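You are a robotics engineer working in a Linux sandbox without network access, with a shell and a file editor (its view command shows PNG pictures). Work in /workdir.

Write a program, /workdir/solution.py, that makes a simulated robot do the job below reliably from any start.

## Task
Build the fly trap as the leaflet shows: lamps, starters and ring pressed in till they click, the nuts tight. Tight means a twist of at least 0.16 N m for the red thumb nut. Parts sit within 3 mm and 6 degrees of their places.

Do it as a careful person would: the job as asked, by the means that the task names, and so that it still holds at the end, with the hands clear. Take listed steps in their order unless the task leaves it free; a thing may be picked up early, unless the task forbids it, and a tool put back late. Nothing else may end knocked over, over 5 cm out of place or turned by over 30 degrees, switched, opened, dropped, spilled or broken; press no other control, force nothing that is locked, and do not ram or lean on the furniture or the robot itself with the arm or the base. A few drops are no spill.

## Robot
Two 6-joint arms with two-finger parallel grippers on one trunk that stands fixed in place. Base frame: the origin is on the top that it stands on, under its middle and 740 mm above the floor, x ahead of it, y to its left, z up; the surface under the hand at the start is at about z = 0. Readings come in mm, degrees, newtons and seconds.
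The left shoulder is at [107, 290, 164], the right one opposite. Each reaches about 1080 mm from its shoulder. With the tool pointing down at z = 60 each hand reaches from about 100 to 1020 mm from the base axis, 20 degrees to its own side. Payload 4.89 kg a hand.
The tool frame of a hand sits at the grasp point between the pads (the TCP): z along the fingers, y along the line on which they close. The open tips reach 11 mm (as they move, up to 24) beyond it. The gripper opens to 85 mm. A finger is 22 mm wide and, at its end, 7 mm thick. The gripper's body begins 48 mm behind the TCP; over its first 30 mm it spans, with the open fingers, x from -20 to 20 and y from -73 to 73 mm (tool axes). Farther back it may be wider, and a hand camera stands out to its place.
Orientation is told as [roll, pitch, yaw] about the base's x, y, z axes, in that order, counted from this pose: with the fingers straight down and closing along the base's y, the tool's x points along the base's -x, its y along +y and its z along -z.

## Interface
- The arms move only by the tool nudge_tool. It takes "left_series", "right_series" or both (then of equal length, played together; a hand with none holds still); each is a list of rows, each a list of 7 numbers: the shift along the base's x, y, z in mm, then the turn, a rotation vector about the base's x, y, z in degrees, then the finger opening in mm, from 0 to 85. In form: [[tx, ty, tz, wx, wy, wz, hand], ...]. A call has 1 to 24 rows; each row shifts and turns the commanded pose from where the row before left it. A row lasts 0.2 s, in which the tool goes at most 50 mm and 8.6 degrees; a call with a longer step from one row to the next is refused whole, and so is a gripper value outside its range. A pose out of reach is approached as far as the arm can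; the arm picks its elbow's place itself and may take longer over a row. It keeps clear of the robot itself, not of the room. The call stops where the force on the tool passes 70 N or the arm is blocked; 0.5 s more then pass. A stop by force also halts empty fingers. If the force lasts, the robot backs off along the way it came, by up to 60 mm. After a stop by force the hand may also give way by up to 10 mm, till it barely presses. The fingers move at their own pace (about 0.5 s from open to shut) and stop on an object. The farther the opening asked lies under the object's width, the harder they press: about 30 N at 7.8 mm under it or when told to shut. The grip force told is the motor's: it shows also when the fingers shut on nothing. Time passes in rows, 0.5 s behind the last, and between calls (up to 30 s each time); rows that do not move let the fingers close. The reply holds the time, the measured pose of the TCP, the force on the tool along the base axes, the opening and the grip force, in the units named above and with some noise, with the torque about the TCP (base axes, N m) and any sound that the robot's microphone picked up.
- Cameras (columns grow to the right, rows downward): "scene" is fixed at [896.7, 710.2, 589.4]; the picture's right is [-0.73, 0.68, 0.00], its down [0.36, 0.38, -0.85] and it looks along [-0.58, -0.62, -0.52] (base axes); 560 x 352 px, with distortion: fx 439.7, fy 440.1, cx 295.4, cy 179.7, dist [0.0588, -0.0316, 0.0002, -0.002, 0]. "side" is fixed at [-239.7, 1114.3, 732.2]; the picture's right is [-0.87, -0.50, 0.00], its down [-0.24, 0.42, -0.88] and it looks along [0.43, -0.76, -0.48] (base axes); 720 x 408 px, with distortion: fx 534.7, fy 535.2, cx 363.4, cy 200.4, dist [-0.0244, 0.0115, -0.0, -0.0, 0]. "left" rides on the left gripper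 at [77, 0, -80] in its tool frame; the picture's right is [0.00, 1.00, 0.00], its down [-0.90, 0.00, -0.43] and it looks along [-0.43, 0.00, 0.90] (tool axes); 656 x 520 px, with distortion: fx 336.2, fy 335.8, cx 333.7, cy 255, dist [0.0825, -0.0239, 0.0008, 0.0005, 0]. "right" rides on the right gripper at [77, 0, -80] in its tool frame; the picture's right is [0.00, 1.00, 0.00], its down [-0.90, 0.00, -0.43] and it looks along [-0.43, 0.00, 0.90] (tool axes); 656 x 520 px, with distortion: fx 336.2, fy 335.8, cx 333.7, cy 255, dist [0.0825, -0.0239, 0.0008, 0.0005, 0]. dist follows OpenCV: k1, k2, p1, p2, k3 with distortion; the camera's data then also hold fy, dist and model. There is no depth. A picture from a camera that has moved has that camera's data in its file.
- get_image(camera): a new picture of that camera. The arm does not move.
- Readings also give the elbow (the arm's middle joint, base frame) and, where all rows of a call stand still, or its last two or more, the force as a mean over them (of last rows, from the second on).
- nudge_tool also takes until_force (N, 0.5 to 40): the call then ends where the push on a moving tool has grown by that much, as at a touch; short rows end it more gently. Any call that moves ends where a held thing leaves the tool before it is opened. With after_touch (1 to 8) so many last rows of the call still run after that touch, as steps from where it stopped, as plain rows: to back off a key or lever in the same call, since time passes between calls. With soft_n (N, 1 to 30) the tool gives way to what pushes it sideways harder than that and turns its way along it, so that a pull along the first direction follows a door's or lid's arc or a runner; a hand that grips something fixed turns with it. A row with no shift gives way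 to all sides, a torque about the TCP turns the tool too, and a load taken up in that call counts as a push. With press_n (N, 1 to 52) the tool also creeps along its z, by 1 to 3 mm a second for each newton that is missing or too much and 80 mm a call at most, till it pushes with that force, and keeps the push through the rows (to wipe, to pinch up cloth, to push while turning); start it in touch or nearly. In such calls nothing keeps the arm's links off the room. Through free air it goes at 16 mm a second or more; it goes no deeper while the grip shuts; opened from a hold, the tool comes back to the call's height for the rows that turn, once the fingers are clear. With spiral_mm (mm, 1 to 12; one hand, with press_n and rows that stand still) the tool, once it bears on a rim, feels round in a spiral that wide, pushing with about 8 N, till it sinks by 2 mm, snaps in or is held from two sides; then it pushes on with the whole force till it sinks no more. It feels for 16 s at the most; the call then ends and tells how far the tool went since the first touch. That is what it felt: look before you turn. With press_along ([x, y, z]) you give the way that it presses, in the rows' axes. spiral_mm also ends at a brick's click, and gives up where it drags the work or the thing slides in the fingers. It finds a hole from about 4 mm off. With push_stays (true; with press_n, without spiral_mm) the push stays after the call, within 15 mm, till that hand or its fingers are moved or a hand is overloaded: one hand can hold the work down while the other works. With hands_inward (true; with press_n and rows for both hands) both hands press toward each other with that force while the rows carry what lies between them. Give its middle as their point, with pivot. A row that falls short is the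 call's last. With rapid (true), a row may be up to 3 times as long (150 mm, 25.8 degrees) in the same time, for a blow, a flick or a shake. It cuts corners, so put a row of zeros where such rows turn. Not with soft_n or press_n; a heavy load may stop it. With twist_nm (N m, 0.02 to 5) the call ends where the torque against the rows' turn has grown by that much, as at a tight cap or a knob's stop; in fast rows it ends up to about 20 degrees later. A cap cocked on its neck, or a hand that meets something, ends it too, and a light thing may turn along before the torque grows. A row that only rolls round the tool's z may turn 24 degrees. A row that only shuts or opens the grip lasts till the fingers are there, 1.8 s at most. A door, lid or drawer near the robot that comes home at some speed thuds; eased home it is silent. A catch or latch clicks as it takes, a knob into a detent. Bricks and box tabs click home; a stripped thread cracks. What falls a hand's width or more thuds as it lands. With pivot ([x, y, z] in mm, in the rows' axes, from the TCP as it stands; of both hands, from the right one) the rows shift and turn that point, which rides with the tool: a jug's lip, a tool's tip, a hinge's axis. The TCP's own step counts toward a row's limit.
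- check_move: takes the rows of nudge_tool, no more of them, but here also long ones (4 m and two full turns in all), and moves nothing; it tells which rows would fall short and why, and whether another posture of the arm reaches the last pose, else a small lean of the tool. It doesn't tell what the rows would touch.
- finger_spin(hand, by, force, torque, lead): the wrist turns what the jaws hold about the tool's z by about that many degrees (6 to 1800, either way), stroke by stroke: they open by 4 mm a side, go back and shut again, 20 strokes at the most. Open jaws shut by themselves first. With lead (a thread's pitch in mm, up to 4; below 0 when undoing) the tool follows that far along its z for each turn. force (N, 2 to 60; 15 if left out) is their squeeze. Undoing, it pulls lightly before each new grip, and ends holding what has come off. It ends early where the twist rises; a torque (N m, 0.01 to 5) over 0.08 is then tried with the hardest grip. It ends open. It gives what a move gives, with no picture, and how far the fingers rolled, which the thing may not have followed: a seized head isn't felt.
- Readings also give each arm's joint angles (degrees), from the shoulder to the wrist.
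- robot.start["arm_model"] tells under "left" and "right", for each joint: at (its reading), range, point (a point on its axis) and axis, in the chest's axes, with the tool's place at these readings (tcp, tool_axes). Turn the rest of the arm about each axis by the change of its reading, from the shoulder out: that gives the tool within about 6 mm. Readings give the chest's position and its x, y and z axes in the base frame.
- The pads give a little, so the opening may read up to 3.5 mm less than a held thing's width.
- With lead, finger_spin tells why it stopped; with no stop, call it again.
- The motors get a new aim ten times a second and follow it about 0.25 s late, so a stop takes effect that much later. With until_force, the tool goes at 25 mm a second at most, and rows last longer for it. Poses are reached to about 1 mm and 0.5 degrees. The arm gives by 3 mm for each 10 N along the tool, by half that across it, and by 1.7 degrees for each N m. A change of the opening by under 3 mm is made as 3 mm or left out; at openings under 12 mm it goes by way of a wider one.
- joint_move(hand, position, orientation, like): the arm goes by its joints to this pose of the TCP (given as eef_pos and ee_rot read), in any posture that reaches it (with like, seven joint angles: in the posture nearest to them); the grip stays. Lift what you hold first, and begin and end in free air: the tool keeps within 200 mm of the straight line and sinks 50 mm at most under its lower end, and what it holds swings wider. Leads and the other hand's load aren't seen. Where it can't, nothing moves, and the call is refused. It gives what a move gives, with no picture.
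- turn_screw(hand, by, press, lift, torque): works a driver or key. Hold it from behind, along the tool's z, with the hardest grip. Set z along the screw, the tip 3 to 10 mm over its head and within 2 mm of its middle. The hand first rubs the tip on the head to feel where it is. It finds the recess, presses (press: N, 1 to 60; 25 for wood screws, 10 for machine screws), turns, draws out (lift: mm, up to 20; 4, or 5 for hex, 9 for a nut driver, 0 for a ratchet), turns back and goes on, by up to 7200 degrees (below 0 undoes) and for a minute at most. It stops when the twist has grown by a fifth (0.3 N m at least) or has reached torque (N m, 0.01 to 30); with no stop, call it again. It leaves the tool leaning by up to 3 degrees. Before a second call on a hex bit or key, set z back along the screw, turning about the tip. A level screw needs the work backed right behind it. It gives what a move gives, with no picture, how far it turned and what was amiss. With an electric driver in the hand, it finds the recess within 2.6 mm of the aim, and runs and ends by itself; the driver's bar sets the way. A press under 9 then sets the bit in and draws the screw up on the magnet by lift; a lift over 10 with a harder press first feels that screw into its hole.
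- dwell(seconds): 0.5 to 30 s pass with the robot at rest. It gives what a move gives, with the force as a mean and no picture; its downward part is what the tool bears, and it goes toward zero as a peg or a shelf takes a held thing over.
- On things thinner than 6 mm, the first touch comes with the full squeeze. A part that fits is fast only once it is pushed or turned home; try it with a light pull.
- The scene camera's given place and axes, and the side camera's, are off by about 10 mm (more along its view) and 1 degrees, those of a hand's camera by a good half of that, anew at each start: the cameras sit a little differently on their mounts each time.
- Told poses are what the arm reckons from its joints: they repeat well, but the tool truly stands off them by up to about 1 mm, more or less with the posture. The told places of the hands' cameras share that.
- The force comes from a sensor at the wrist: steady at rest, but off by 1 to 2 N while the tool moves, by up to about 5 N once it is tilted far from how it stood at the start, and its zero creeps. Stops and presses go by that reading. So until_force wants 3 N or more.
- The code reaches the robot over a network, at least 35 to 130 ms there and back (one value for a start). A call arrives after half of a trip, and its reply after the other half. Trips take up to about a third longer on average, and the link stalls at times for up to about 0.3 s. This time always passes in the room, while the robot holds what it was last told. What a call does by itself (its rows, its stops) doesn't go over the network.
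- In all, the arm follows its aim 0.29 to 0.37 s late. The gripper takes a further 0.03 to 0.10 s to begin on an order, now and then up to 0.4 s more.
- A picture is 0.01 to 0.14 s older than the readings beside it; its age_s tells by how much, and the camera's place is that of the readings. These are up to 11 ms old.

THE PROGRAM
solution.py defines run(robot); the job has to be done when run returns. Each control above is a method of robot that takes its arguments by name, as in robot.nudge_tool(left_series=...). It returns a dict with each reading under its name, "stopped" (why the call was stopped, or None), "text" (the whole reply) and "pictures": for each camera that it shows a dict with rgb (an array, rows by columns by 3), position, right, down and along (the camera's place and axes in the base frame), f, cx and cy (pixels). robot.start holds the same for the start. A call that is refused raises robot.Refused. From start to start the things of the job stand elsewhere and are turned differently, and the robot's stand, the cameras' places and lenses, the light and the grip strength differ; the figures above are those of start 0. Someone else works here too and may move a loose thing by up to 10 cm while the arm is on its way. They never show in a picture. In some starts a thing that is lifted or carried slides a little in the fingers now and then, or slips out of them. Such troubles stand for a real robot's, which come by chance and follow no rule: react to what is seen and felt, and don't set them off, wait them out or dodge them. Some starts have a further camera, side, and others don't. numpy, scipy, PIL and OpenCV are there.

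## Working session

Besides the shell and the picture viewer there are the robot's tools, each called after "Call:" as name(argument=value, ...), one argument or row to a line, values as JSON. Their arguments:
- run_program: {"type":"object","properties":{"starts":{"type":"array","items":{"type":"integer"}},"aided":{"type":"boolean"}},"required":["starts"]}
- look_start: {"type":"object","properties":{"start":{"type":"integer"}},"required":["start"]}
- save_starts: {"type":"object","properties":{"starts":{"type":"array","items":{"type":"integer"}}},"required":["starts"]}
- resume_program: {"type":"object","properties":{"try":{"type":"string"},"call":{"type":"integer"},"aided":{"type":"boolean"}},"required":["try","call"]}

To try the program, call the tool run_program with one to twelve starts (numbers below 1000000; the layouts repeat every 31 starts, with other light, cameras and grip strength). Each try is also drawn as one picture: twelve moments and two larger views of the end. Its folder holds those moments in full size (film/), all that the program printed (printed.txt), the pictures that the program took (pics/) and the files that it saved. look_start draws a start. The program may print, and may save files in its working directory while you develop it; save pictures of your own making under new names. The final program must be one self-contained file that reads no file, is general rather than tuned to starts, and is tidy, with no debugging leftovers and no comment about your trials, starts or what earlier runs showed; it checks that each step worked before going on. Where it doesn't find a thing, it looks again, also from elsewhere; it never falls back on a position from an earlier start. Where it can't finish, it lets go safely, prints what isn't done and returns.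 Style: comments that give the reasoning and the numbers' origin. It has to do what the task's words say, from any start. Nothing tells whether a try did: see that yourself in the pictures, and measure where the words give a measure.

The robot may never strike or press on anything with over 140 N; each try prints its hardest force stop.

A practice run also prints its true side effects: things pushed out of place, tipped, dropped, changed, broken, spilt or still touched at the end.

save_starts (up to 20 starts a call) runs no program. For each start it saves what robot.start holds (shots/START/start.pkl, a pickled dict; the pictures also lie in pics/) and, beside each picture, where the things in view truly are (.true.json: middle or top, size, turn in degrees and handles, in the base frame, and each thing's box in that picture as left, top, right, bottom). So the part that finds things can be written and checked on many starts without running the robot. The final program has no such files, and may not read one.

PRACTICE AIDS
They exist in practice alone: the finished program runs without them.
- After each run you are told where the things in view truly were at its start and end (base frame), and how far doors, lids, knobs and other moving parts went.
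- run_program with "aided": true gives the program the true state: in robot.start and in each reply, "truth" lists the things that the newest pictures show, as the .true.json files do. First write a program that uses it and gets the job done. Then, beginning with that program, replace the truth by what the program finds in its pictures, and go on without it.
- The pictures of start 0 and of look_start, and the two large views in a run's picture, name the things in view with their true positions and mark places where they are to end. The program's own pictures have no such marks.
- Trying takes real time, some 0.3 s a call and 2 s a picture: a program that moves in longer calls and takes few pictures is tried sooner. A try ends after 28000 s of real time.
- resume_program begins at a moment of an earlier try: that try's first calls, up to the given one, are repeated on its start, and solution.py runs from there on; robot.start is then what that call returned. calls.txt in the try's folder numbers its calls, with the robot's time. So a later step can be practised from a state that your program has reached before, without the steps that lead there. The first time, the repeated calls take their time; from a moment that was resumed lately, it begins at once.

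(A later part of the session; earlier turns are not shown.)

```bash
cd /workdir && ls && ls src dev && wc -l src/*.py && cat dev/x_push.py dev/main.py dev/args.py dev/build.py
```

```text
cases
dev
pics
runs
shots
solution.py
src
src_026
start0
tmp
dev:
args.py
ba0.py
build.py
c.py
cases.py
dry.py
dryall.py
dv.py
ed.py
foot.py
geo.py
hook.py
lib0.py
m1.py
m2.py
m3.py
m4.py
m5.py
m6.py
m7.py
m8.py
main.py
mont.py
ortho.py
rand.py
randpic.py
replay.py
t_find.py
t_find0.py
t_find2.py
top.py
tr.py
why.py
x1.py
x2.py
x3.py
x4.py
x5.py
x6.py
x_body.py
x_foot.py
x_push.py
x_survey.py

src:
a_geometry.py
b_edges.py
c_shapes.py
d_body.py
e_arms.py
f_paths.py
g_finding.py
h_survey.py
i_holds.py
j_picking.py
k_watching.py
l_seating.py
m_clearing.py
n_job.py
   136 src/a_geometry.py
   287 src/b_edges.py
   132 src/c_shapes.py
   116 src/d_body.py
   176 src/e_arms.py
   231 src/f_paths.py
   157 src/g_finding.py
   157 src/h_survey.py
   112 src/i_holds.py
   211 src/j_picking.py
    78 src/k_watching.py
   210 src/l_seating.py
   175 src/m_clearing.py
   169 src/n_job.py
  2347 total
_behind=behind
def run(robot):
    global REC
    REC=Rec(robot); shop=Workshop(REC)
    try:
        survey(shop); save_state(shop,'before0')
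        feet=np.array([[60,420],[60,-420]])
        for kind in ('ring','starter','nut','lamp'):
            t=min(loose(shop,kind),key=lambda t:norm(feet-t.middle()[:2],axis=1).min())
            for what in ('carry','push')[kind=='lamp':] if kind!='starter' else ('push','carry'):
                try:
                    log(what,kind,t.middle())
                    if what=='push': slide_out(shop,t,LANE.at(shop.base.pose)); find_again(shop,t)
                    else: move_aside(shop,t,LANE.at(shop.base.pose)); find_again(shop,t)
                except Trouble as e: log('TROUBLE',e)
    except Exception: log(_tb.format_exc()[-1500:])
    log('END real',round(_tm.time()-T0))
# dev main: the real run(), logged; SPIN=False leaves the nuts loose on the rods; FROM resumes a state
_run=run
def print(*a,**k):
    if k.get('file'): return __import__('builtins').print(*a,**k)
    log('PRINT',*a); __import__('builtins').print(*a)
_insist=insist
def insist(shop,seat,step,*a):
    global SHOP; SHOP=shop
    k=SEATS.index(seat); log('SEAT',k,seat.kind,step.__name__,'real',round(_tm.time()-T0))
    if k>=LAST: raise Lost('dev stop')
    if step.__name__=='build_in': save_state(shop,f'before{k}')
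    def logged(*b):
        try: return step(*b)
        except Trouble:
            log(' / '.join(f'{f.name}:{f.lineno}' for f in _tb.extract_tb(_sys.exc_info()[2])[1:])); save_state(shop,f'trouble{REC.n}'); raise
    return _insist(shop,seat,logged,*a)
_survey=survey
def survey(shop):
    _survey(shop); log('wall',shop.wall,'base',shop.base.pose[:3,3],heading(shop.base.pose[:3,0]))
    for t in shop.things[1:]:
        if t.kind in KIT or 'board' in t.kind: log('  ',t.kind,t.middle().round())
traced('look_at_seat',lambda r,*a: log(f'  seat out {r:.1f}'))
traced('find_again',lambda r,shop,t: log('  found',t.kind,t.middle(),t.pose[2,:3]))
traced('set_down',lambda r,shop,arm,*a: log('  set down',arm.name,arm.tool[:3,3]))
traced('slide_out',lambda r,shop,t,*a: log('  pushed',t.kind,t.middle()))
traced('hand_over',lambda r,shop,*a: log('  handed to',r.name,r.opening))
if not SPIN:
    def tighten(shop,arm): return True
    _las=look_at_seat
    def look_at_seat(shop,arm,thing,seat,*a): return _las(shop,arm,thing,seat,*a)-7*(seat.kind=='nut')
T0=_tm.time()
def run(robot):
    global REC,SEATS
    try:
        if FROM:
            shop=load_state(robot,FROM)
            try:
                for seat in SEATS[FIRST:]: insist(shop,seat,build_in,seat)
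            except (Trouble,Lost) as t: print('Stopped',t)
            clear_hands(shop)
        else:
            REC=Rec(robot); _run(REC)
    except Exception: log(_tb.format_exc()[-1500:]); print('CRASH')
    log('END real',round(_tm.time()-T0))
FROM,FIRST,LAST,SPIN=None,0,99,False
#!/usr/bin/env python3
"""build.py [dev_main.py]  -> solution.py ; with an argument, the dev hook and that main are appended."""
import glob,sys
parts=[open(f).read().rstrip('\n') for f in sorted(glob.glob('/workdir/src/*.py'))]
if len(sys.argv)>1:
    parts+=[open('/workdir/dev/hook.py').read()]+[open(f).read() for f in sys.argv[1:]]
open('/workdir/solution.py','w').write('\n\n\n'.join(parts)+'\n')
compile(open('/workdir/solution.py').read(),'solution.py','exec')
print('built',sum(p.count('\n') for p in parts),'lines')
```

Call:
run_program(
  starts=[2,4,11,8],
  aided=true,
)

```text
start 2: the program ran to its end; ended at 309 s after 177 calls; force stops 0; side effects: none; picture: runs/028_start2/film.png
truly, at the start (base frame, mm): wide grille middle [467.0, 373.0, 59.0], turned -92.0 degrees; narrow grille middle [396.0, 436.0, 59.0], turned -92.0 degrees; wide grille middle [503.0, 372.0, 59.0], turned -92.0 degrees; narrow grille middle [393.0, 314.0, 59.0], turned -92.0 degrees; yellow trap card middle [431.0, 374.0, 59.0], turned -92.0 degrees; grooved post middle [332.0, 476.0, 72.0], turned -90.0 degrees; grooved post middle [332.0, 440.0, 72.0], turned -90.0 degrees; grooved post middle [332.0, 404.0, 72.0], turned -90.0 degrees; grooved post middle [332.0, 368.0, 72.0], turned -90.0 degrees; fly trap roof middle [425.0, -267.0, 12.0], turned -90.0 degrees; orange catch tray middle [177.0, -25.0, 10.0], turned -89.0 degrees; blue lamp middle [479.0, 551.0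, 8.0], turned 115.0 degrees; lamp starter middle [307.0, 573.0, 11.0], turned -154.0 degrees; blue lamp middle [611.0, 130.0, 8.0], turned 24.0 degrees; lamp starter middle [237.0, 245.0, 11.0], turned -168.0 degrees; red thumb nut middle [422.0, -411.0, 8.0], turned 178.0 degrees
truly, at the end (base frame, mm): wide grille middle [467.0, 373.0, 59.0], turned -92.0 degrees; narrow grille middle [396.0, 436.0, 59.0], turned -92.0 degrees; wide grille middle [503.0, 372.0, 59.0], turned -92.0 degrees; narrow grille middle [393.0, 314.0, 59.0], turned -92.0 degrees; yellow trap card middle [431.0, 374.0, 59.0], turned -92.0 degrees; grooved post middle [332.0, 476.0, 72.0], turned -90.0 degrees; grooved post middle [332.0, 440.0, 72.0], turned -90.0 degrees; grooved post middle [332.0, 404.0, 72.0], turned -90.0 degrees; grooved post middle [332.0, 368.0, 72.0], turned -90.0 degrees; fly trap roof middle [425.0, -267.0, 12.0], turned -90.0 degrees; orange catch tray middle [177.0, -25.0, 10.0], turned -89.0 degrees; blue lamp middle [469.0, 577.0, 8.0], turned 114.0 degrees; lamp starter middle [307.0, 573.0, 11.0], turned -154.0 degrees; blue lamp middle [611.0, 130.0, 8.0], turned 24.0 degrees; lamp starter middle [228.0, 240.0, 11.0], turned 165.0 degrees; red thumb nut middle [422.0, -411.0, 8.0], turned 178.0 degrees

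start 4: the program ran to its end; ended at 329 s after 181 calls; force stops 0; side effects: none; picture: runs/028_start4/film.png
truly, at the start (base frame, mm): wide grille middle [538.0, 331.0, 59.0], turned -63.0 degrees; narrow grille middle [446.0, 354.0, 59.0], turned -63.0 degrees; wide grille middle [570.0, 348.0, 59.0], turned -63.0 degrees; narrow grille middle [501.0, 245.0, 59.0], turned -63.0 degrees; yellow trap card middle [506.0, 315.0, 59.0], turned -63.0 degrees; grooved post middle [353.0, 447.0, 72.0], turned -90.0 degrees; grooved post middle [353.0, 411.0, 72.0], turned -90.0 degrees; grooved post middle [353.0, 375.0, 72.0], turned -90.0 degrees; grooved post middle [353.0, 339.0, 72.0], turned -90.0 degrees; fly trap roof middle [452.0, -193.0, 12.0], turned -90.0 degrees; orange catch tray middle [172.0, 87.0, 10.0], turned 37.0 degrees; blue lamp middle [220.0, 278.0, 8.0], turned 171.0 degrees; lamp starter middle [544.0, 144.0, 11.0], turned -29.0 degrees; blue lamp middle [286.0, 244.0, 8.0], turned 5.0 degrees; lamp starter middle [97.0, 224.0, 11.0], turned -124.0 degrees; red thumb nut middle [282.0, -183.0, 8.0], turned 106.0 degrees
truly, at the end (base frame, mm): wide grille middle [538.0, 331.0, 59.0], turned -63.0 degrees; narrow grille middle [446.0, 354.0, 59.0], turned -63.0 degrees; wide grille middle [570.0, 348.0, 59.0], turned -63.0 degrees; narrow grille middle [501.0, 245.0, 59.0], turned -63.0 degrees; yellow trap card middle [506.0, 315.0, 59.0], turned -63.0 degrees; grooved post middle [353.0, 447.0, 72.0], turned -90.0 degrees; grooved post middle [353.0, 411.0, 72.0], turned -90.0 degrees; grooved post middle [353.0, 375.0, 72.0], turned -90.0 degrees; grooved post middle [353.0, 339.0, 72.0], turned -90.0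 degrees; fly trap roof middle [452.0, -193.0, 12.0], turned -90.0 degrees; orange catch tray middle [172.0, 87.0, 10.0], turned 37.0 degrees; blue lamp middle [210.0, 274.0, 8.0], turned -176.0 degrees; lamp starter middle [544.0, 144.0, 11.0], turned -29.0 degrees; blue lamp middle [286.0, 244.0, 8.0], turned 5.0 degrees; lamp starter middle [101.0, 212.0, 11.0], turned -166.0 degrees; red thumb nut middle [282.0, -183.0, 8.0], turned 106.0 degrees

start 11: the program ran to its end; ended at 381 s after 266 calls; force stops 0; side effects: none; picture: runs/028_start11/film.png
truly, at the start (base frame, mm): wide grille middle [496.0, 221.0, 59.0], turned -105.0 degrees; narrow grille middle [443.0, 299.0, 59.0], turned -105.0 degrees; wide grille middle [531.0, 212.0, 59.0], turned -105.0 degrees; narrow grille middle [410.0, 182.0, 59.0], turned -105.0 degrees; yellow trap card middle [461.0, 231.0, 59.0], turned -105.0 degrees; grooved post middle [329.0, 329.0, 72.0], turned -89.0 degrees; grooved post middle [330.0, 293.0, 72.0], turned -89.0 degrees; grooved post middle [330.0, 257.0, 72.0], turned -89.0 degrees; grooved post middle [331.0, 221.0, 72.0], turned -89.0 degrees; fly trap roof middle [434.0, -295.0, 12.0], turned -91.0 degrees; orange catch tray middle [416.0, -548.0, 10.0], turned 70.0 degrees; blue lamp middle [397.0, 411.0, 8.0], turned -82.0 degrees; lamp starter middle [58.0, 165.0, 11.0], turned -144.0 degrees; blue lamp middle [197.0, 12.0, 8.0], turned 175.0 degrees; lamp starter middle [156.0, 371.0, 11.0], turned 80.0 degrees; red thumb nut middle [190.0, -530.0, 8.0], turned -31.0 degrees
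truly, at the end (base frame, mm): wide grille middle [496.0, 221.0, 59.0], turned -105.0 degrees; narrow grille middle [443.0, 299.0, 59.0], turned -105.0 degrees; wide grille middle [531.0, 212.0, 59.0], turned -105.0 degrees; narrow grille middle [410.0, 182.0, 59.0], turned -105.0 degrees; yellow trap card middle [461.0, 231.0, 59.0], turned -105.0 degrees; grooved post middle [329.0, 329.0, 72.0], turned -89.0 degrees; grooved post middle [330.0, 293.0, 72.0], turned -89.0 degrees; grooved post middle [330.0, 257.0, 72.0], turned -89.0 degrees; grooved post middle [331.0, 221.0, 72.0], turned -89.0 degrees; fly trap roof middle [434.0, -295.0, 12.0], turned -91.0 degrees; orange catch tray middle [416.0, -548.0, 10.0], turned 70.0 degrees; blue lamp middle [398.0, 444.0, 8.0], turned -89.0 degrees; lamp starter middle [58.0, 165.0, 11.0], turned -144.0 degrees; blue lamp middle [197.0, 12.0, 8.0], turned 175.0 degrees; lamp starter middle [155.0, 363.0, 11.0], turned -16.0 degrees; red thumb nut middle [190.0, -530.0, 8.0], turned -31.0 degrees

start 8: the program ran to its end; ended at 337 s after 190 calls; force stops 0; side effects: none; picture: runs/028_start8/film.png
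truly, at the start (base frame, mm): wide grille middle [544.0, 329.0, 59.0], turned -83.0 degrees; narrow grille middle [466.0, 381.0, 59.0], turned -83.0 degrees; wide grille middle [580.0, 333.0, 59.0], turned -83.0 degrees; narrow grille middle [480.0, 260.0, 59.0], turned -83.0 degrees; yellow trap card middle [509.0, 325.0, 59.0], turned -83.0 degrees; grooved post middle [346.0, 456.0, 72.0], turned -87.0 degrees; grooved post middle [348.0, 420.0, 72.0], turned -87.0 degrees; grooved post middle [349.0, 384.0, 72.0], turned -87.0 degrees; grooved post middle [351.0, 348.0, 72.0], turned -87.0 degrees; fly trap roof middle [399.0, -225.0, 12.0], turned -82.0 degrees; orange catch tray middle [160.0, -74.0, 10.0], turned -174.0 degrees; blue lamp middle [359.0, 184.0, 8.0], turned -98.0 degrees; lamp starter middle [124.0, 143.0, 11.0], turned 32.0 degrees; blue lamp middle [209.0, 65.0, 8.0], turned 149.0 degrees; lamp starter middle [280.0, 259.0, 11.0], turned -145.0 degrees; red thumb nut middle [247.0, -237.0, 8.0], turned 86.0 degrees
truly, at the end (base frame, mm): wide grille middle [544.0, 329.0, 59.0], turned -83.0 degrees; narrow grille middle [466.0, 381.0, 59.0], turned -83.0 degrees; wide grille middle [580.0, 333.0, 59.0], turned -83.0 degrees; narrow grille middle [480.0, 260.0, 59.0], turned -83.0 degrees; yellow trap card middle [509.0, 325.0, 59.0], turned -83.0 degrees; grooved post middle [346.0, 456.0, 72.0], turned -87.0 degrees; grooved post middle [348.0, 420.0, 72.0], turned -87.0 degrees; grooved post middle [349.0, 384.0, 72.0], turned -87.0 degrees; grooved post middle [351.0, 348.0, 72.0], turned -87.0 degrees; fly trap roof middle [399.0, -225.0, 12.0], turned -82.0 degrees; orange catch tray middle [160.0, -74.0, 10.0], turned -174.0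 degrees; blue lamp middle [247.0, 214.0, 8.0], turned -98.0 degrees; lamp starter middle [124.0, 143.0, 11.0], turned 32.0 degrees; blue lamp middle [209.0, 65.0, 8.0], turned 149.0 degrees; lamp starter middle [251.0, 278.0, 11.0], turned -149.0 degrees; red thumb nut middle [247.0, -237.0, 8.0], turned 86.0 degrees
```

```bash
cd /workdir && cat src/a_geometry.py src/c_shapes.py src/d_body.py
```

```text
import itertools
import math

import cv2
import numpy as np
from scipy.ndimage import maximum_filter
from scipy.optimize import least_squares
from scipy.spatial.transform import Rotation

# ----------------------------------------------------------------------------
# Poses (4 x 4 matrices, mm and degrees) and boxes
# ----------------------------------------------------------------------------
X, Y, Z = np.eye(3)
inv = np.linalg.inv
norm = np.linalg.norm


def frame(position=(0, 0, 0), axes=None):
    pose = np.eye(4)
    pose[:3, 3] = position
    if axes is not None:
        pose[:3, :3] = axes
    return pose


def shift(x=0.0, y=0.0, z=0.0):
    return frame((x, y, z))


def turn(x=0.0, y=0.0, z=0.0):
    """Pose turned by this rotation vector."""
    return frame(axes=cv2.Rodrigues(np.radians([x, y, z], dtype=float))[0])


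def displaced(values):
    """Pose from three shifts and a rotation vector."""
    return shift(*values[:3]) @ turn(*values[3:6])


def apply(pose, points):
    return np.asarray(points, float) @ pose[:3, :3].T + pose[:3, 3]


def unit(vectors):
    return vectors / np.maximum(norm(vectors, axis=-1, keepdims=True), 1e-9)


def rotation_between(start, end):
    """Rotation vector, in the outer frame, that turns one pose into another."""
    return Rotation.from_matrix(end[:3, :3] @ start[:3, :3].T).as_rotvec(degrees=True)


def heading(vector):
    return math.degrees(math.atan2(vector[1], vector[0]))


def angle_between(a, b):
    return math.degrees(math.acos(np.clip(unit(a) @ unit(b), -1, 1)))


def wrap(angle, period=360.0):
    return (angle + period / 2) % period - period / 2


CORNERS = np.array(list(itertools.product((-1, 1), repeat=3)), float)


class Boxes:
    """Oriented boxes, for both collision and line-of-sight tests."""

    def __init__(self, middles=(), halves=(), axes=None):
        self.middles = np.reshape(middles, (-1, 3)).astype(float)
        self.halves = np.reshape(halves, (-1, 3)).astype(float)
        self.axes = np.tile(np.eye(3), (len(self), 1, 1)) if axes is None else axes

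    @staticmethod
    def spanning(*spans):
        """From (x0, x1, y0, y1, z0, z1) rows."""
        spans = np.reshape(spans, (-1, 3, 2)).astype(float)
        return Boxes(spans.mean(2), abs(spans[..., 1] - spans[..., 0]) / 2)

    def __len__(self):
        return len(self.middles)

    def __add__(self, other):
        return Boxes(np.vstack([self.middles, other.middles]), np.vstack([self.halves, other.halves]),
                     np.vstack([self.axes, other.axes]))

    def __getitem__(self, which):
        return Boxes(self.middles[which], self.halves[which], self.axes[which].reshape(-1, 3, 3))

    def at(self, pose):
        return Boxes(apply(pose, self.middles), self.halves, pose[:3, :3] @ self.axes)

    def grown(self, margin):
        return Boxes(self.middles, np.maximum(self.halves + margin, 0.05), self.axes)

    def corners(self):
        local = CORNERS[None] * self.halves[:, None]
        return (local @ self.axes.transpose(0, 2, 1) + self.middles[:, None]).reshape(-1, 3)

    def local(self, points):
        return (points[None] - self.middles[:, None]) @ self.axes

    def hide(self, eye, points, beyond=1.0):
        """[box, point]: the box cuts the line of sight (slab test), up to `beyond` times its length."""
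        start = self.local(eye[None])
        way = self.local(points) - start
        way = np.where(abs(way) < 1e-9, 1e-9, way)
        one, two = (-self.halves[:, None] - start) / way, (self.halves[:, None] - start) / way
        enter, leave = np.minimum(one, two).max(2), np.maximum(one, two).min(2)
        return (enter < leave) & (enter < beyond) & (leave > 0)

    def gap_to_balls(self, balls):
        """Least distance to balls given as (x, y, z, radius) rows."""
        if not len(self) or not len(balls):
            return math.inf
        outside = abs(self.local(balls[:, :3])) - self.halves[:, None]
        return (norm(np.maximum(outside, 0), axis=2) + np.minimum(outside.max(2), 0) - balls[:, 3]).min()

    def gap(self, other, care=40.0):
        """Least gap to other boxes along the 15 separating axes; at most `care`."""
        if not len(self) or not len(other):
            return care
        i, j = np.nonzero(norm(np.maximum(abs(other.local(self.middles)) - other.halves[:, None], 0), axis=2).T
                          < norm(self.halves, axis=1)[:, None] + care)
        if not len(i):
            return care
        a, b = self.axes[i].transpose(0, 2, 1), other.axes[j].transpose(0, 2, 1)
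        crossed = np.cross(a[:, :, None], b[:, None]).reshape(-1, 9, 3)
        crossed = np.where(norm(crossed, axis=2, keepdims=True) > 1e-3, unit(crossed), a[:, :1])
        tried = np.concatenate([a, b, crossed], axis=1)
        apart = abs(tried @ (self.middles[i] - other.middles[j])[..., None])
        apart -= abs(tried @ self.axes[i]) @ self.halves[i][..., None]
        apart -= abs(tried @ other.axes[j]) @ other.halves[j][..., None]
        return min(care, apart.max(1).min())
# ----------------------------------------------------------------------------
# The kit. All sizes were measured on it with the calibrated hand cameras.
# Each part's frame has z up as it stands in the trap, and the origin under its middle.
# The base's x points from the tray's opening to the card, its y along the long side.
# ----------------------------------------------------------------------------
DECK = 45.0
ROD_TOP = 170.0
RODS = [(x, y) for x in (53.0, -53.0) for y in (93.0, -93.0)]
SOCKET_X, LAMP_Y, STARTER_Y, SLOT_X = -8.0, 26.8, 66.0, 27.9
WOOD = (0.6, 0.0, -0.6, 0)


def base_shape():
    marks = [rectangle(8.8, 3.0, DECK, -34.0, (k - 3.5) * 11.73, 2.9) for k in range(8)]    # vents
    marks += [rectangle(7.05, 8.95, DECK, SOCKET_X, y) for y in (LAMP_Y, -LAMP_Y)]
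    marks += [circle(11.5, DECK, SOCKET_X, y) for y in (STARTER_Y, -STARTER_Y)]
    marks += [rectangle(10.4, 10.4, DECK, x, y) for x, y in RODS]
    marks += [rectangle(1.5, 65.7, DECK, SLOT_X)]
    pieces = [Mark(mark, DARK, [0]) for mark in marks] + [Hull(block(70, 110, 27, DECK, 2), BRIGHT, [0])]
    pieces += [Hull(lathe((3, ROD_TOP - 14), (3, ROD_TOP), x=x, y=y), GREY, range(5)) for x, y in RODS]
    rods = [(x - 3, x + 3, y - 3, y + 3, DECK, ROD_TOP) for x, y in RODS]
    return Shape(pieces, Boxes.spanning((-70, 70, -110, 110, 0, DECK), *rods))


def tray_shape():
    box = np.vstack([rectangle(39.2, 43.8, 0.3, radius=4), rectangle(40, 45.1, 17, radius=4)])
    return Shape([Hull(box, ORANGE, [0]), Hull(block(12.8, 6.7, 0.5, 19.7, 1.5, x=-52.8), ORANGE, [1])],
                 Boxes.spanning((-40, 40, -45, 45, 0, 17), (-66, -40, -7, 7, 0, 20)))


def lamp_shape():
    tubes = [Hull(lathe((6, 27.3), (6, 96), (4.2, 100.5), (2.1, 102), y=y), BLUE, [2]) for y in (7.4, -7.4)]
    return Shape([Hull(block(6.7, 8.6, 0, 9.5, 0.7), GREY, [0]), Hull(block(9.2, 18, 9.5, 27.3, 2.5), GREY, [1])]
                 + tubes, Boxes.spanning((-6.5, 6.5, -8.5, 8.5, 0, 9.5), (-9.5, 9.5, -18, 18, 9.5, 27.3),
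                                         (-6, 6, -13.4, 13.4, 27.3, 102)))


def starter_shape():
    return Shape([Hull(lathe((9, 0), (10.55, 1.5), (10.55, 34.5), (9, 36)), GREEN, [0])],
                 Boxes.spanning((-10.5, 10.5, -10.5, 10.5, 0, 36)))


def ring_shape():
    angles = np.radians(np.arange(-50, 231, 4))
    line = np.c_[np.zeros(len(angles)), 13.9 * np.cos(angles), 33 + 13.9 * np.sin(angles)]
    return Shape([Hull(lathe((3.7, 0), (5, 2.5), (5, 13.8)), DARK, [0]),
                  Hull(lathe((8.8, 13.8), (8.8, 18.2)), DARK, [1]), Tube(line, 3.3, DARK, [2])],
                 Boxes.spanning((-5, 5, -5, 5, 0, 13.8), (-8, 8, -8, 8, 13.8, 18.2), (-3.3, 3.3, -16, 16, 19.5, 50)))


def nut_shape():
    bore = (-1.0, 0.0, 0.0, 0)
    return Shape([Hull(lathe((7.5, 0), (11.8, 4), (11.8, 13.9), (10.7, 15)), RED, [0]), Mark(circle(3.3, 15), bore, [0]),
                  Mark(circle(3.3, 0)[::-1], bore, [0])], Boxes.spanning((-11, 11, -11, 11, 0, 15)))


def post_shape():
    side = np.array([[10, -9.5, 0], [10, -2.65, 0], [6, -2.65, 0], [6, 2.65, 0], [10, 2.65, 0], [10, 9.5, 0]])
    section = np.vstack([apply(turn(z=90 * k), side) for k in range(4)])
    ends = [Mark(section + 112 * Z, GREY, [0]), Mark(circle(3.4, 112), DARK, [0]),
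            Mark(section[::-1], GREY, [0]), Mark(circle(3.4, 0)[::-1], DARK, [0])]
    return Shape(ends + [Hull(block(9.9, 9.9, 0, 112), GREY, [0])], Boxes.spanning((-10, 10, -10, 10, 0, 112)))


def panel_shape(thickness, width, height, tint):
    return Shape([Hull(block(thickness / 2, width / 2, 0, height), tint, [0])],
                 Boxes.spanning((-thickness / 2, thickness / 2, -width / 2, width / 2, 0, height)))


def roof_shape():
    pieces = [Hull(block(71.8, 111.8, 0, 4), GREY, [0]), Mark(circle(5.4, 24), DARK, [0, 1])]
    pieces += [Mark(circle(3.5, 4, x, y), DARK, [0]) for x, y in RODS]
    return Shape(pieces, Boxes.spanning((-72, 72, -112, 112, 0, 4), (-22, 22, -60, 60, 4, 24)))


def board_shape(half_x, half_y, height):
    return Shape([Hull(block(half_x, half_y, 0, height, 2), WOOD, [0])],
                 Boxes.spanning((-half_x, half_x, -half_y, half_y, 0, height)))


def easel_shape():
    """The leaflet, 425 x 297 mm, leans back by 30 degrees; its stand fills the room behind.
    Only its lowest 40 mm are looked for, since the rest smears on a map of the table."""
    lean = shift(-11, 0, 5) @ turn(y=30)
    face = Boxes.spanning((-1, 8, -213, 213, -5, 40), (-1, 60, -213, 213, 40, 298)).at(lean)
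    return Shape([Hull(apply(lean, block(0.5, 212.5, 0, 40)), BRIGHT, [0, 2])],
                 face + Boxes.spanning((55, 190, -213, 213, 0, 110)))


SHAPES = {
    "base": base_shape(), "tray": tray_shape(), "lamp": lamp_shape(), "starter": starter_shape(),
    "card": panel_shape(3, 130, 105, YELLOW), "post": post_shape(),
    "wide grille": panel_shape(4, 172, 106, DARK), "narrow grille": panel_shape(4, 92, 106, DARK),
    "roof": roof_shape(), "nut": nut_shape(), "ring": ring_shape(),
    "panel board": board_shape(67.5, 117.6, 22), "post board": board_shape(24.5, 124.4, 17),
    "block": board_shape(19.5, 19.5, 20), "easel": easel_shape(),
}
# The two racks: a board, and where the parts stand in it.
RACKS = {
    "panel rack": [("panel board", shift()), ("card", shift(-18, 0, 6)), ("narrow grille", shift(-54, 61, 6)),
                   ("narrow grille", shift(-54, -61, 6)), ("wide grille", shift(18, 0, 6)),
                   ("wide grille", shift(54, 0, 6))],
    "post rack": [("post board", shift())] + [("post", shift(0, y, 16)) for y in (2, 38, 74, 110)],
}


def rack_shape(kind, tell_tales):
    """A full rack. The board looks the same turned half round; the tell-tale marks on its load don't."""
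    board = SHAPES[RACKS[kind][0][0]]
    return Shape(board.pieces + tell_tales, sum((SHAPES[part].boxes.at(pose) for part, pose in RACKS[kind]), Boxes()))


SHAPES["panel rack"] = rack_shape("panel rack", [Hull(block(1.5, 65, 60, 111, x=-18), YELLOW, range(6))])
SHAPES["post rack"] = rack_shape("post rack", [Mark(rectangle(8, 9, 16, y=y), DARK, [0]) for y in (-35, -95)]
                                 + [Mark(circle(3.4, 128, y=y), DARK, range(5)) for y in (2, 38, 74, 110)])


class Thing:
    """A part or a piece of furniture."""

    def __init__(self, kind, pose, support=None):
        self.kind, self.shape, self.pose = kind, SHAPES[kind], pose
        self.support = support      # the rack that it stands in, or the base once it is built in
        self.rested = pose          # where it last stood or lay
        self.tried = []             # the arms and holds that have been used on it

    def boxes(self):
        return self.shape.boxes.at(self.pose)

    def middle(self):
        corners = self.shape.boxes.corners()
        return apply(self.pose, (corners.min(0) + corners.max(0)) / 2)
# ----------------------------------------------------------------------------
# The robot's body. Link lengths and joint ranges come from robot.start["arm_model"],
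# the gripper's outline from pictures of one hand taken by the other.
# ----------------------------------------------------------------------------
DOWN = np.diag([-1.0, 1.0, -1.0, 1.0])                      # the tool at roll, pitch, yaw 0
MOUNT = shift(77, 0, -80) @ turn(y=-25.5) @ turn(z=90)      # a hand camera's nominal pose in the tool frame
UPPER_ARM, FOREARM, SIDE_STEP, WRIST_LINK, WRIST_TO_TCP = 425.0, 392.0, 134.0, 100.0, 242.0
# A few degrees inside the true ranges. The elbow stops where the wrist comes near the upper arm,
# and the fifth joint stays 25 degrees from its singular ends.
JOINT_LOW = np.array([-165, -90, 10, -60, 25, -170.0])
JOINT_HIGH = np.array([165, 108, 156, 268, 155, 170.0])
# The camera mast between the arms leans back by 13 degrees, and may bear a head.
MAST = (Boxes.spanning((-105, 48, -48, 48, 0, 125), (-200, -40, -70, 70, 760, 900))
        + Boxes.spanning((-22, 22, -22, 22, 0, 760)).at(shift(-5, 0, 110) @ turn(y=-13)))
TABLE_NEAR, TABLE_FAR, TABLE_WIDTH = -50.0, 750.0, 1300.0


def tip_reach(opening):
    """How far the fingertips stand beyond the TCP: they swing on 57.5 mm links, from 11 mm open to 24 mm shut."""
    return math.sqrt(57.5 ** 2 - (opening / 2 - 5.65) ** 2) - 33.1


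def finger_boxes(opening):
    tip, inner = tip_reach(opening), opening / 2
    return Boxes.spanning(*[(-11, 11, s * inner, s * (inner + 13.5), tip - 38, tip) for s in (1, -1)])


def hand_boxes(opening):
    """The gripper behind its fingers: linkage, palm, body, and (last) the camera and the box opposite it."""
    tip, inner = tip_reach(opening), opening / 2
    linkage = [(-19, 19, s * inner, s * (inner + wide), tip - back, tip - front)
               for s in (1, -1) for wide, front, back in ((29, 38, 55), (42, 55, 72))]
    return Boxes.spanning(*linkage, (-20, 20, -73, 73, -100, -48), (-38, 38, -38, 38, -165, -95),
                          (-62, -20, -19, 19, -120, -74), (30, 106, -19, 19, -130, -74))


def pads_shape(opening):
    """The two finger pads as the hand's own camera sees them; their front corners are cut off by 3 mm."""
    tip, inner = tip_reach(opening), opening / 2
    side = [(11, tip - 37.5), (11, tip - 3.5), (10, tip - 1), (7.5, tip)]
    pads = [Hull([(a * x, s * y, z) for x, z in side for a in (1, -1) for y in (inner, inner + 7)], GREY, [k])
            for k, s in enumerate((1, -1))]
    spans = [(-11, 11, s * inner, s * (inner + 7), tip - 38, tip) for s in (1, -1)]
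    spans += [(-10, 10, s * (inner + 7), s * (inner + 14), tip - 38, tip - 3) for s in (1, -1)]
    return Shape(pads, Boxes.spanning(*spans) + hand_boxes(opening)[:4])


def balls_along(start, end, radius):
    count = 2 + int(norm(end - start) / (0.7 * radius))
    return np.c_[np.linspace(start, end, count), np.full(count, radius)]


class Posture:
    """An arm at given joint angles. `sign` is 1 for the left arm and -1 for its mirror image on the right."""

    def __init__(self, sign, joints):
        self.sign, self.joints = sign, np.array(joints, float)
        pan, shoulder, elbow, wrist, bend, roll = self.joints
        swing = turn(z=-sign * pan)
        ahead, inward = swing[:3, 0], -sign * swing[:3, 1]
        pitched = swing @ turn(y=shoulder + elbow - wrist)
        self.tool = pitched @ turn(x=sign * (bend - 90)) @ turn(z=sign * roll) @ DOWN

        def leaning(angle):
            return math.sin(math.radians(angle)) * ahead + math.cos(math.radians(angle)) * Z

        root = np.array([60.0, 420.0 * sign, 164.0])
        knee = root + UPPER_ARM * leaning(shoulder)
        end = knee + FOREARM * leaning(shoulder + elbow)
        link, point = pitched[:3, 0], self.tool[:3, 2]
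        centre = end + SIDE_STEP * inward + WRIST_LINK * link
        self.tool[:3, 3] = centre + WRIST_TO_TCP * point
        # Column, shoulder and upper arm; elbow and forearm; the three wrist housings.
        self.links = [(root - 150 * Z, root + 10 * Z, 66), (root, root + 145 * inward, 62),
                      (root + 138 * inward, knee + 138 * inward, 52),
                      (knee + 145 * inward, knee + 10 * inward, 60), (knee + 7 * inward, end + 7 * inward, 42),
                      (end - 10 * inward, end + SIDE_STEP * inward, 43),
                      (end + SIDE_STEP * inward - 20 * link, centre, 43), (centre - 20 * point, centre + 90 * point, 43)]

    @staticmethod
    def reaching(sign, tool):
        """The elbow-up posture with the tool at this pose, or None."""
        wrist = tool[:3, 3] - WRIST_TO_TCP * tool[:3, 2] - [60.0, 420.0 * sign, 164.0]
        radius = math.hypot(wrist[0], wrist[1])
        if radius < SIDE_STEP + 25:
            return None
        swing = heading(wrist) + sign * math.degrees(math.asin(SIDE_STEP / radius))
        rest = turn(z=-swing) @ tool @ DOWN
        pitch = math.atan2(rest[0, 2], rest[2, 2])
        bend = -math.degrees(math.asin(np.clip(rest[1, 2], -1, 1)))
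        roll = math.degrees(math.atan2(rest[1, 0], rest[1, 1]))
        out = math.sqrt(radius ** 2 - SIDE_STEP ** 2) - WRIST_LINK * math.cos(pitch)
        up = wrist[2] + WRIST_LINK * math.sin(pitch)
        cosine = (out ** 2 + up ** 2 - UPPER_ARM ** 2 - FOREARM ** 2) / (2 * UPPER_ARM * FOREARM)
        if abs(cosine) >= 1:
            return None
        elbow = math.acos(cosine)
        shoulder = math.atan2(out, up) - math.atan2(FOREARM * math.sin(elbow), UPPER_ARM + FOREARM * cosine)
        joints = np.array([wrap(-sign * swing), *np.degrees([shoulder, elbow, shoulder + elbow - pitch]),
                           90 + sign * bend, sign * roll])
        return Posture(sign, joints) if ((joints > JOINT_LOW) & (joints < JOINT_HIGH)).all() else None

    def balls(self, first=0, last=8):
        return np.vstack([balls_along(*link) for link in self.links[first:last]])

    def boxes(self):
        """The links as boxes, to tell what they hide from a camera."""
        starts, ends, radii = (np.array(column, float) for column in zip(*self.links))
        along = unit(ends - starts)
        across = unit(np.cross(along, [0.48, 0.6, 0.64]))
        return Boxes((starts + ends) / 2, np.c_[radii, radii, norm(ends - starts, axis=1) / 2 + radii],
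                     np.stack([across, np.cross(along, across), along], axis=2))


def ball_gap(one, two):
    return (norm(one[:, None, :3] - two[None, :, :3], axis=2) - one[:, None, 3] - two[None, :, 3]).min()
```

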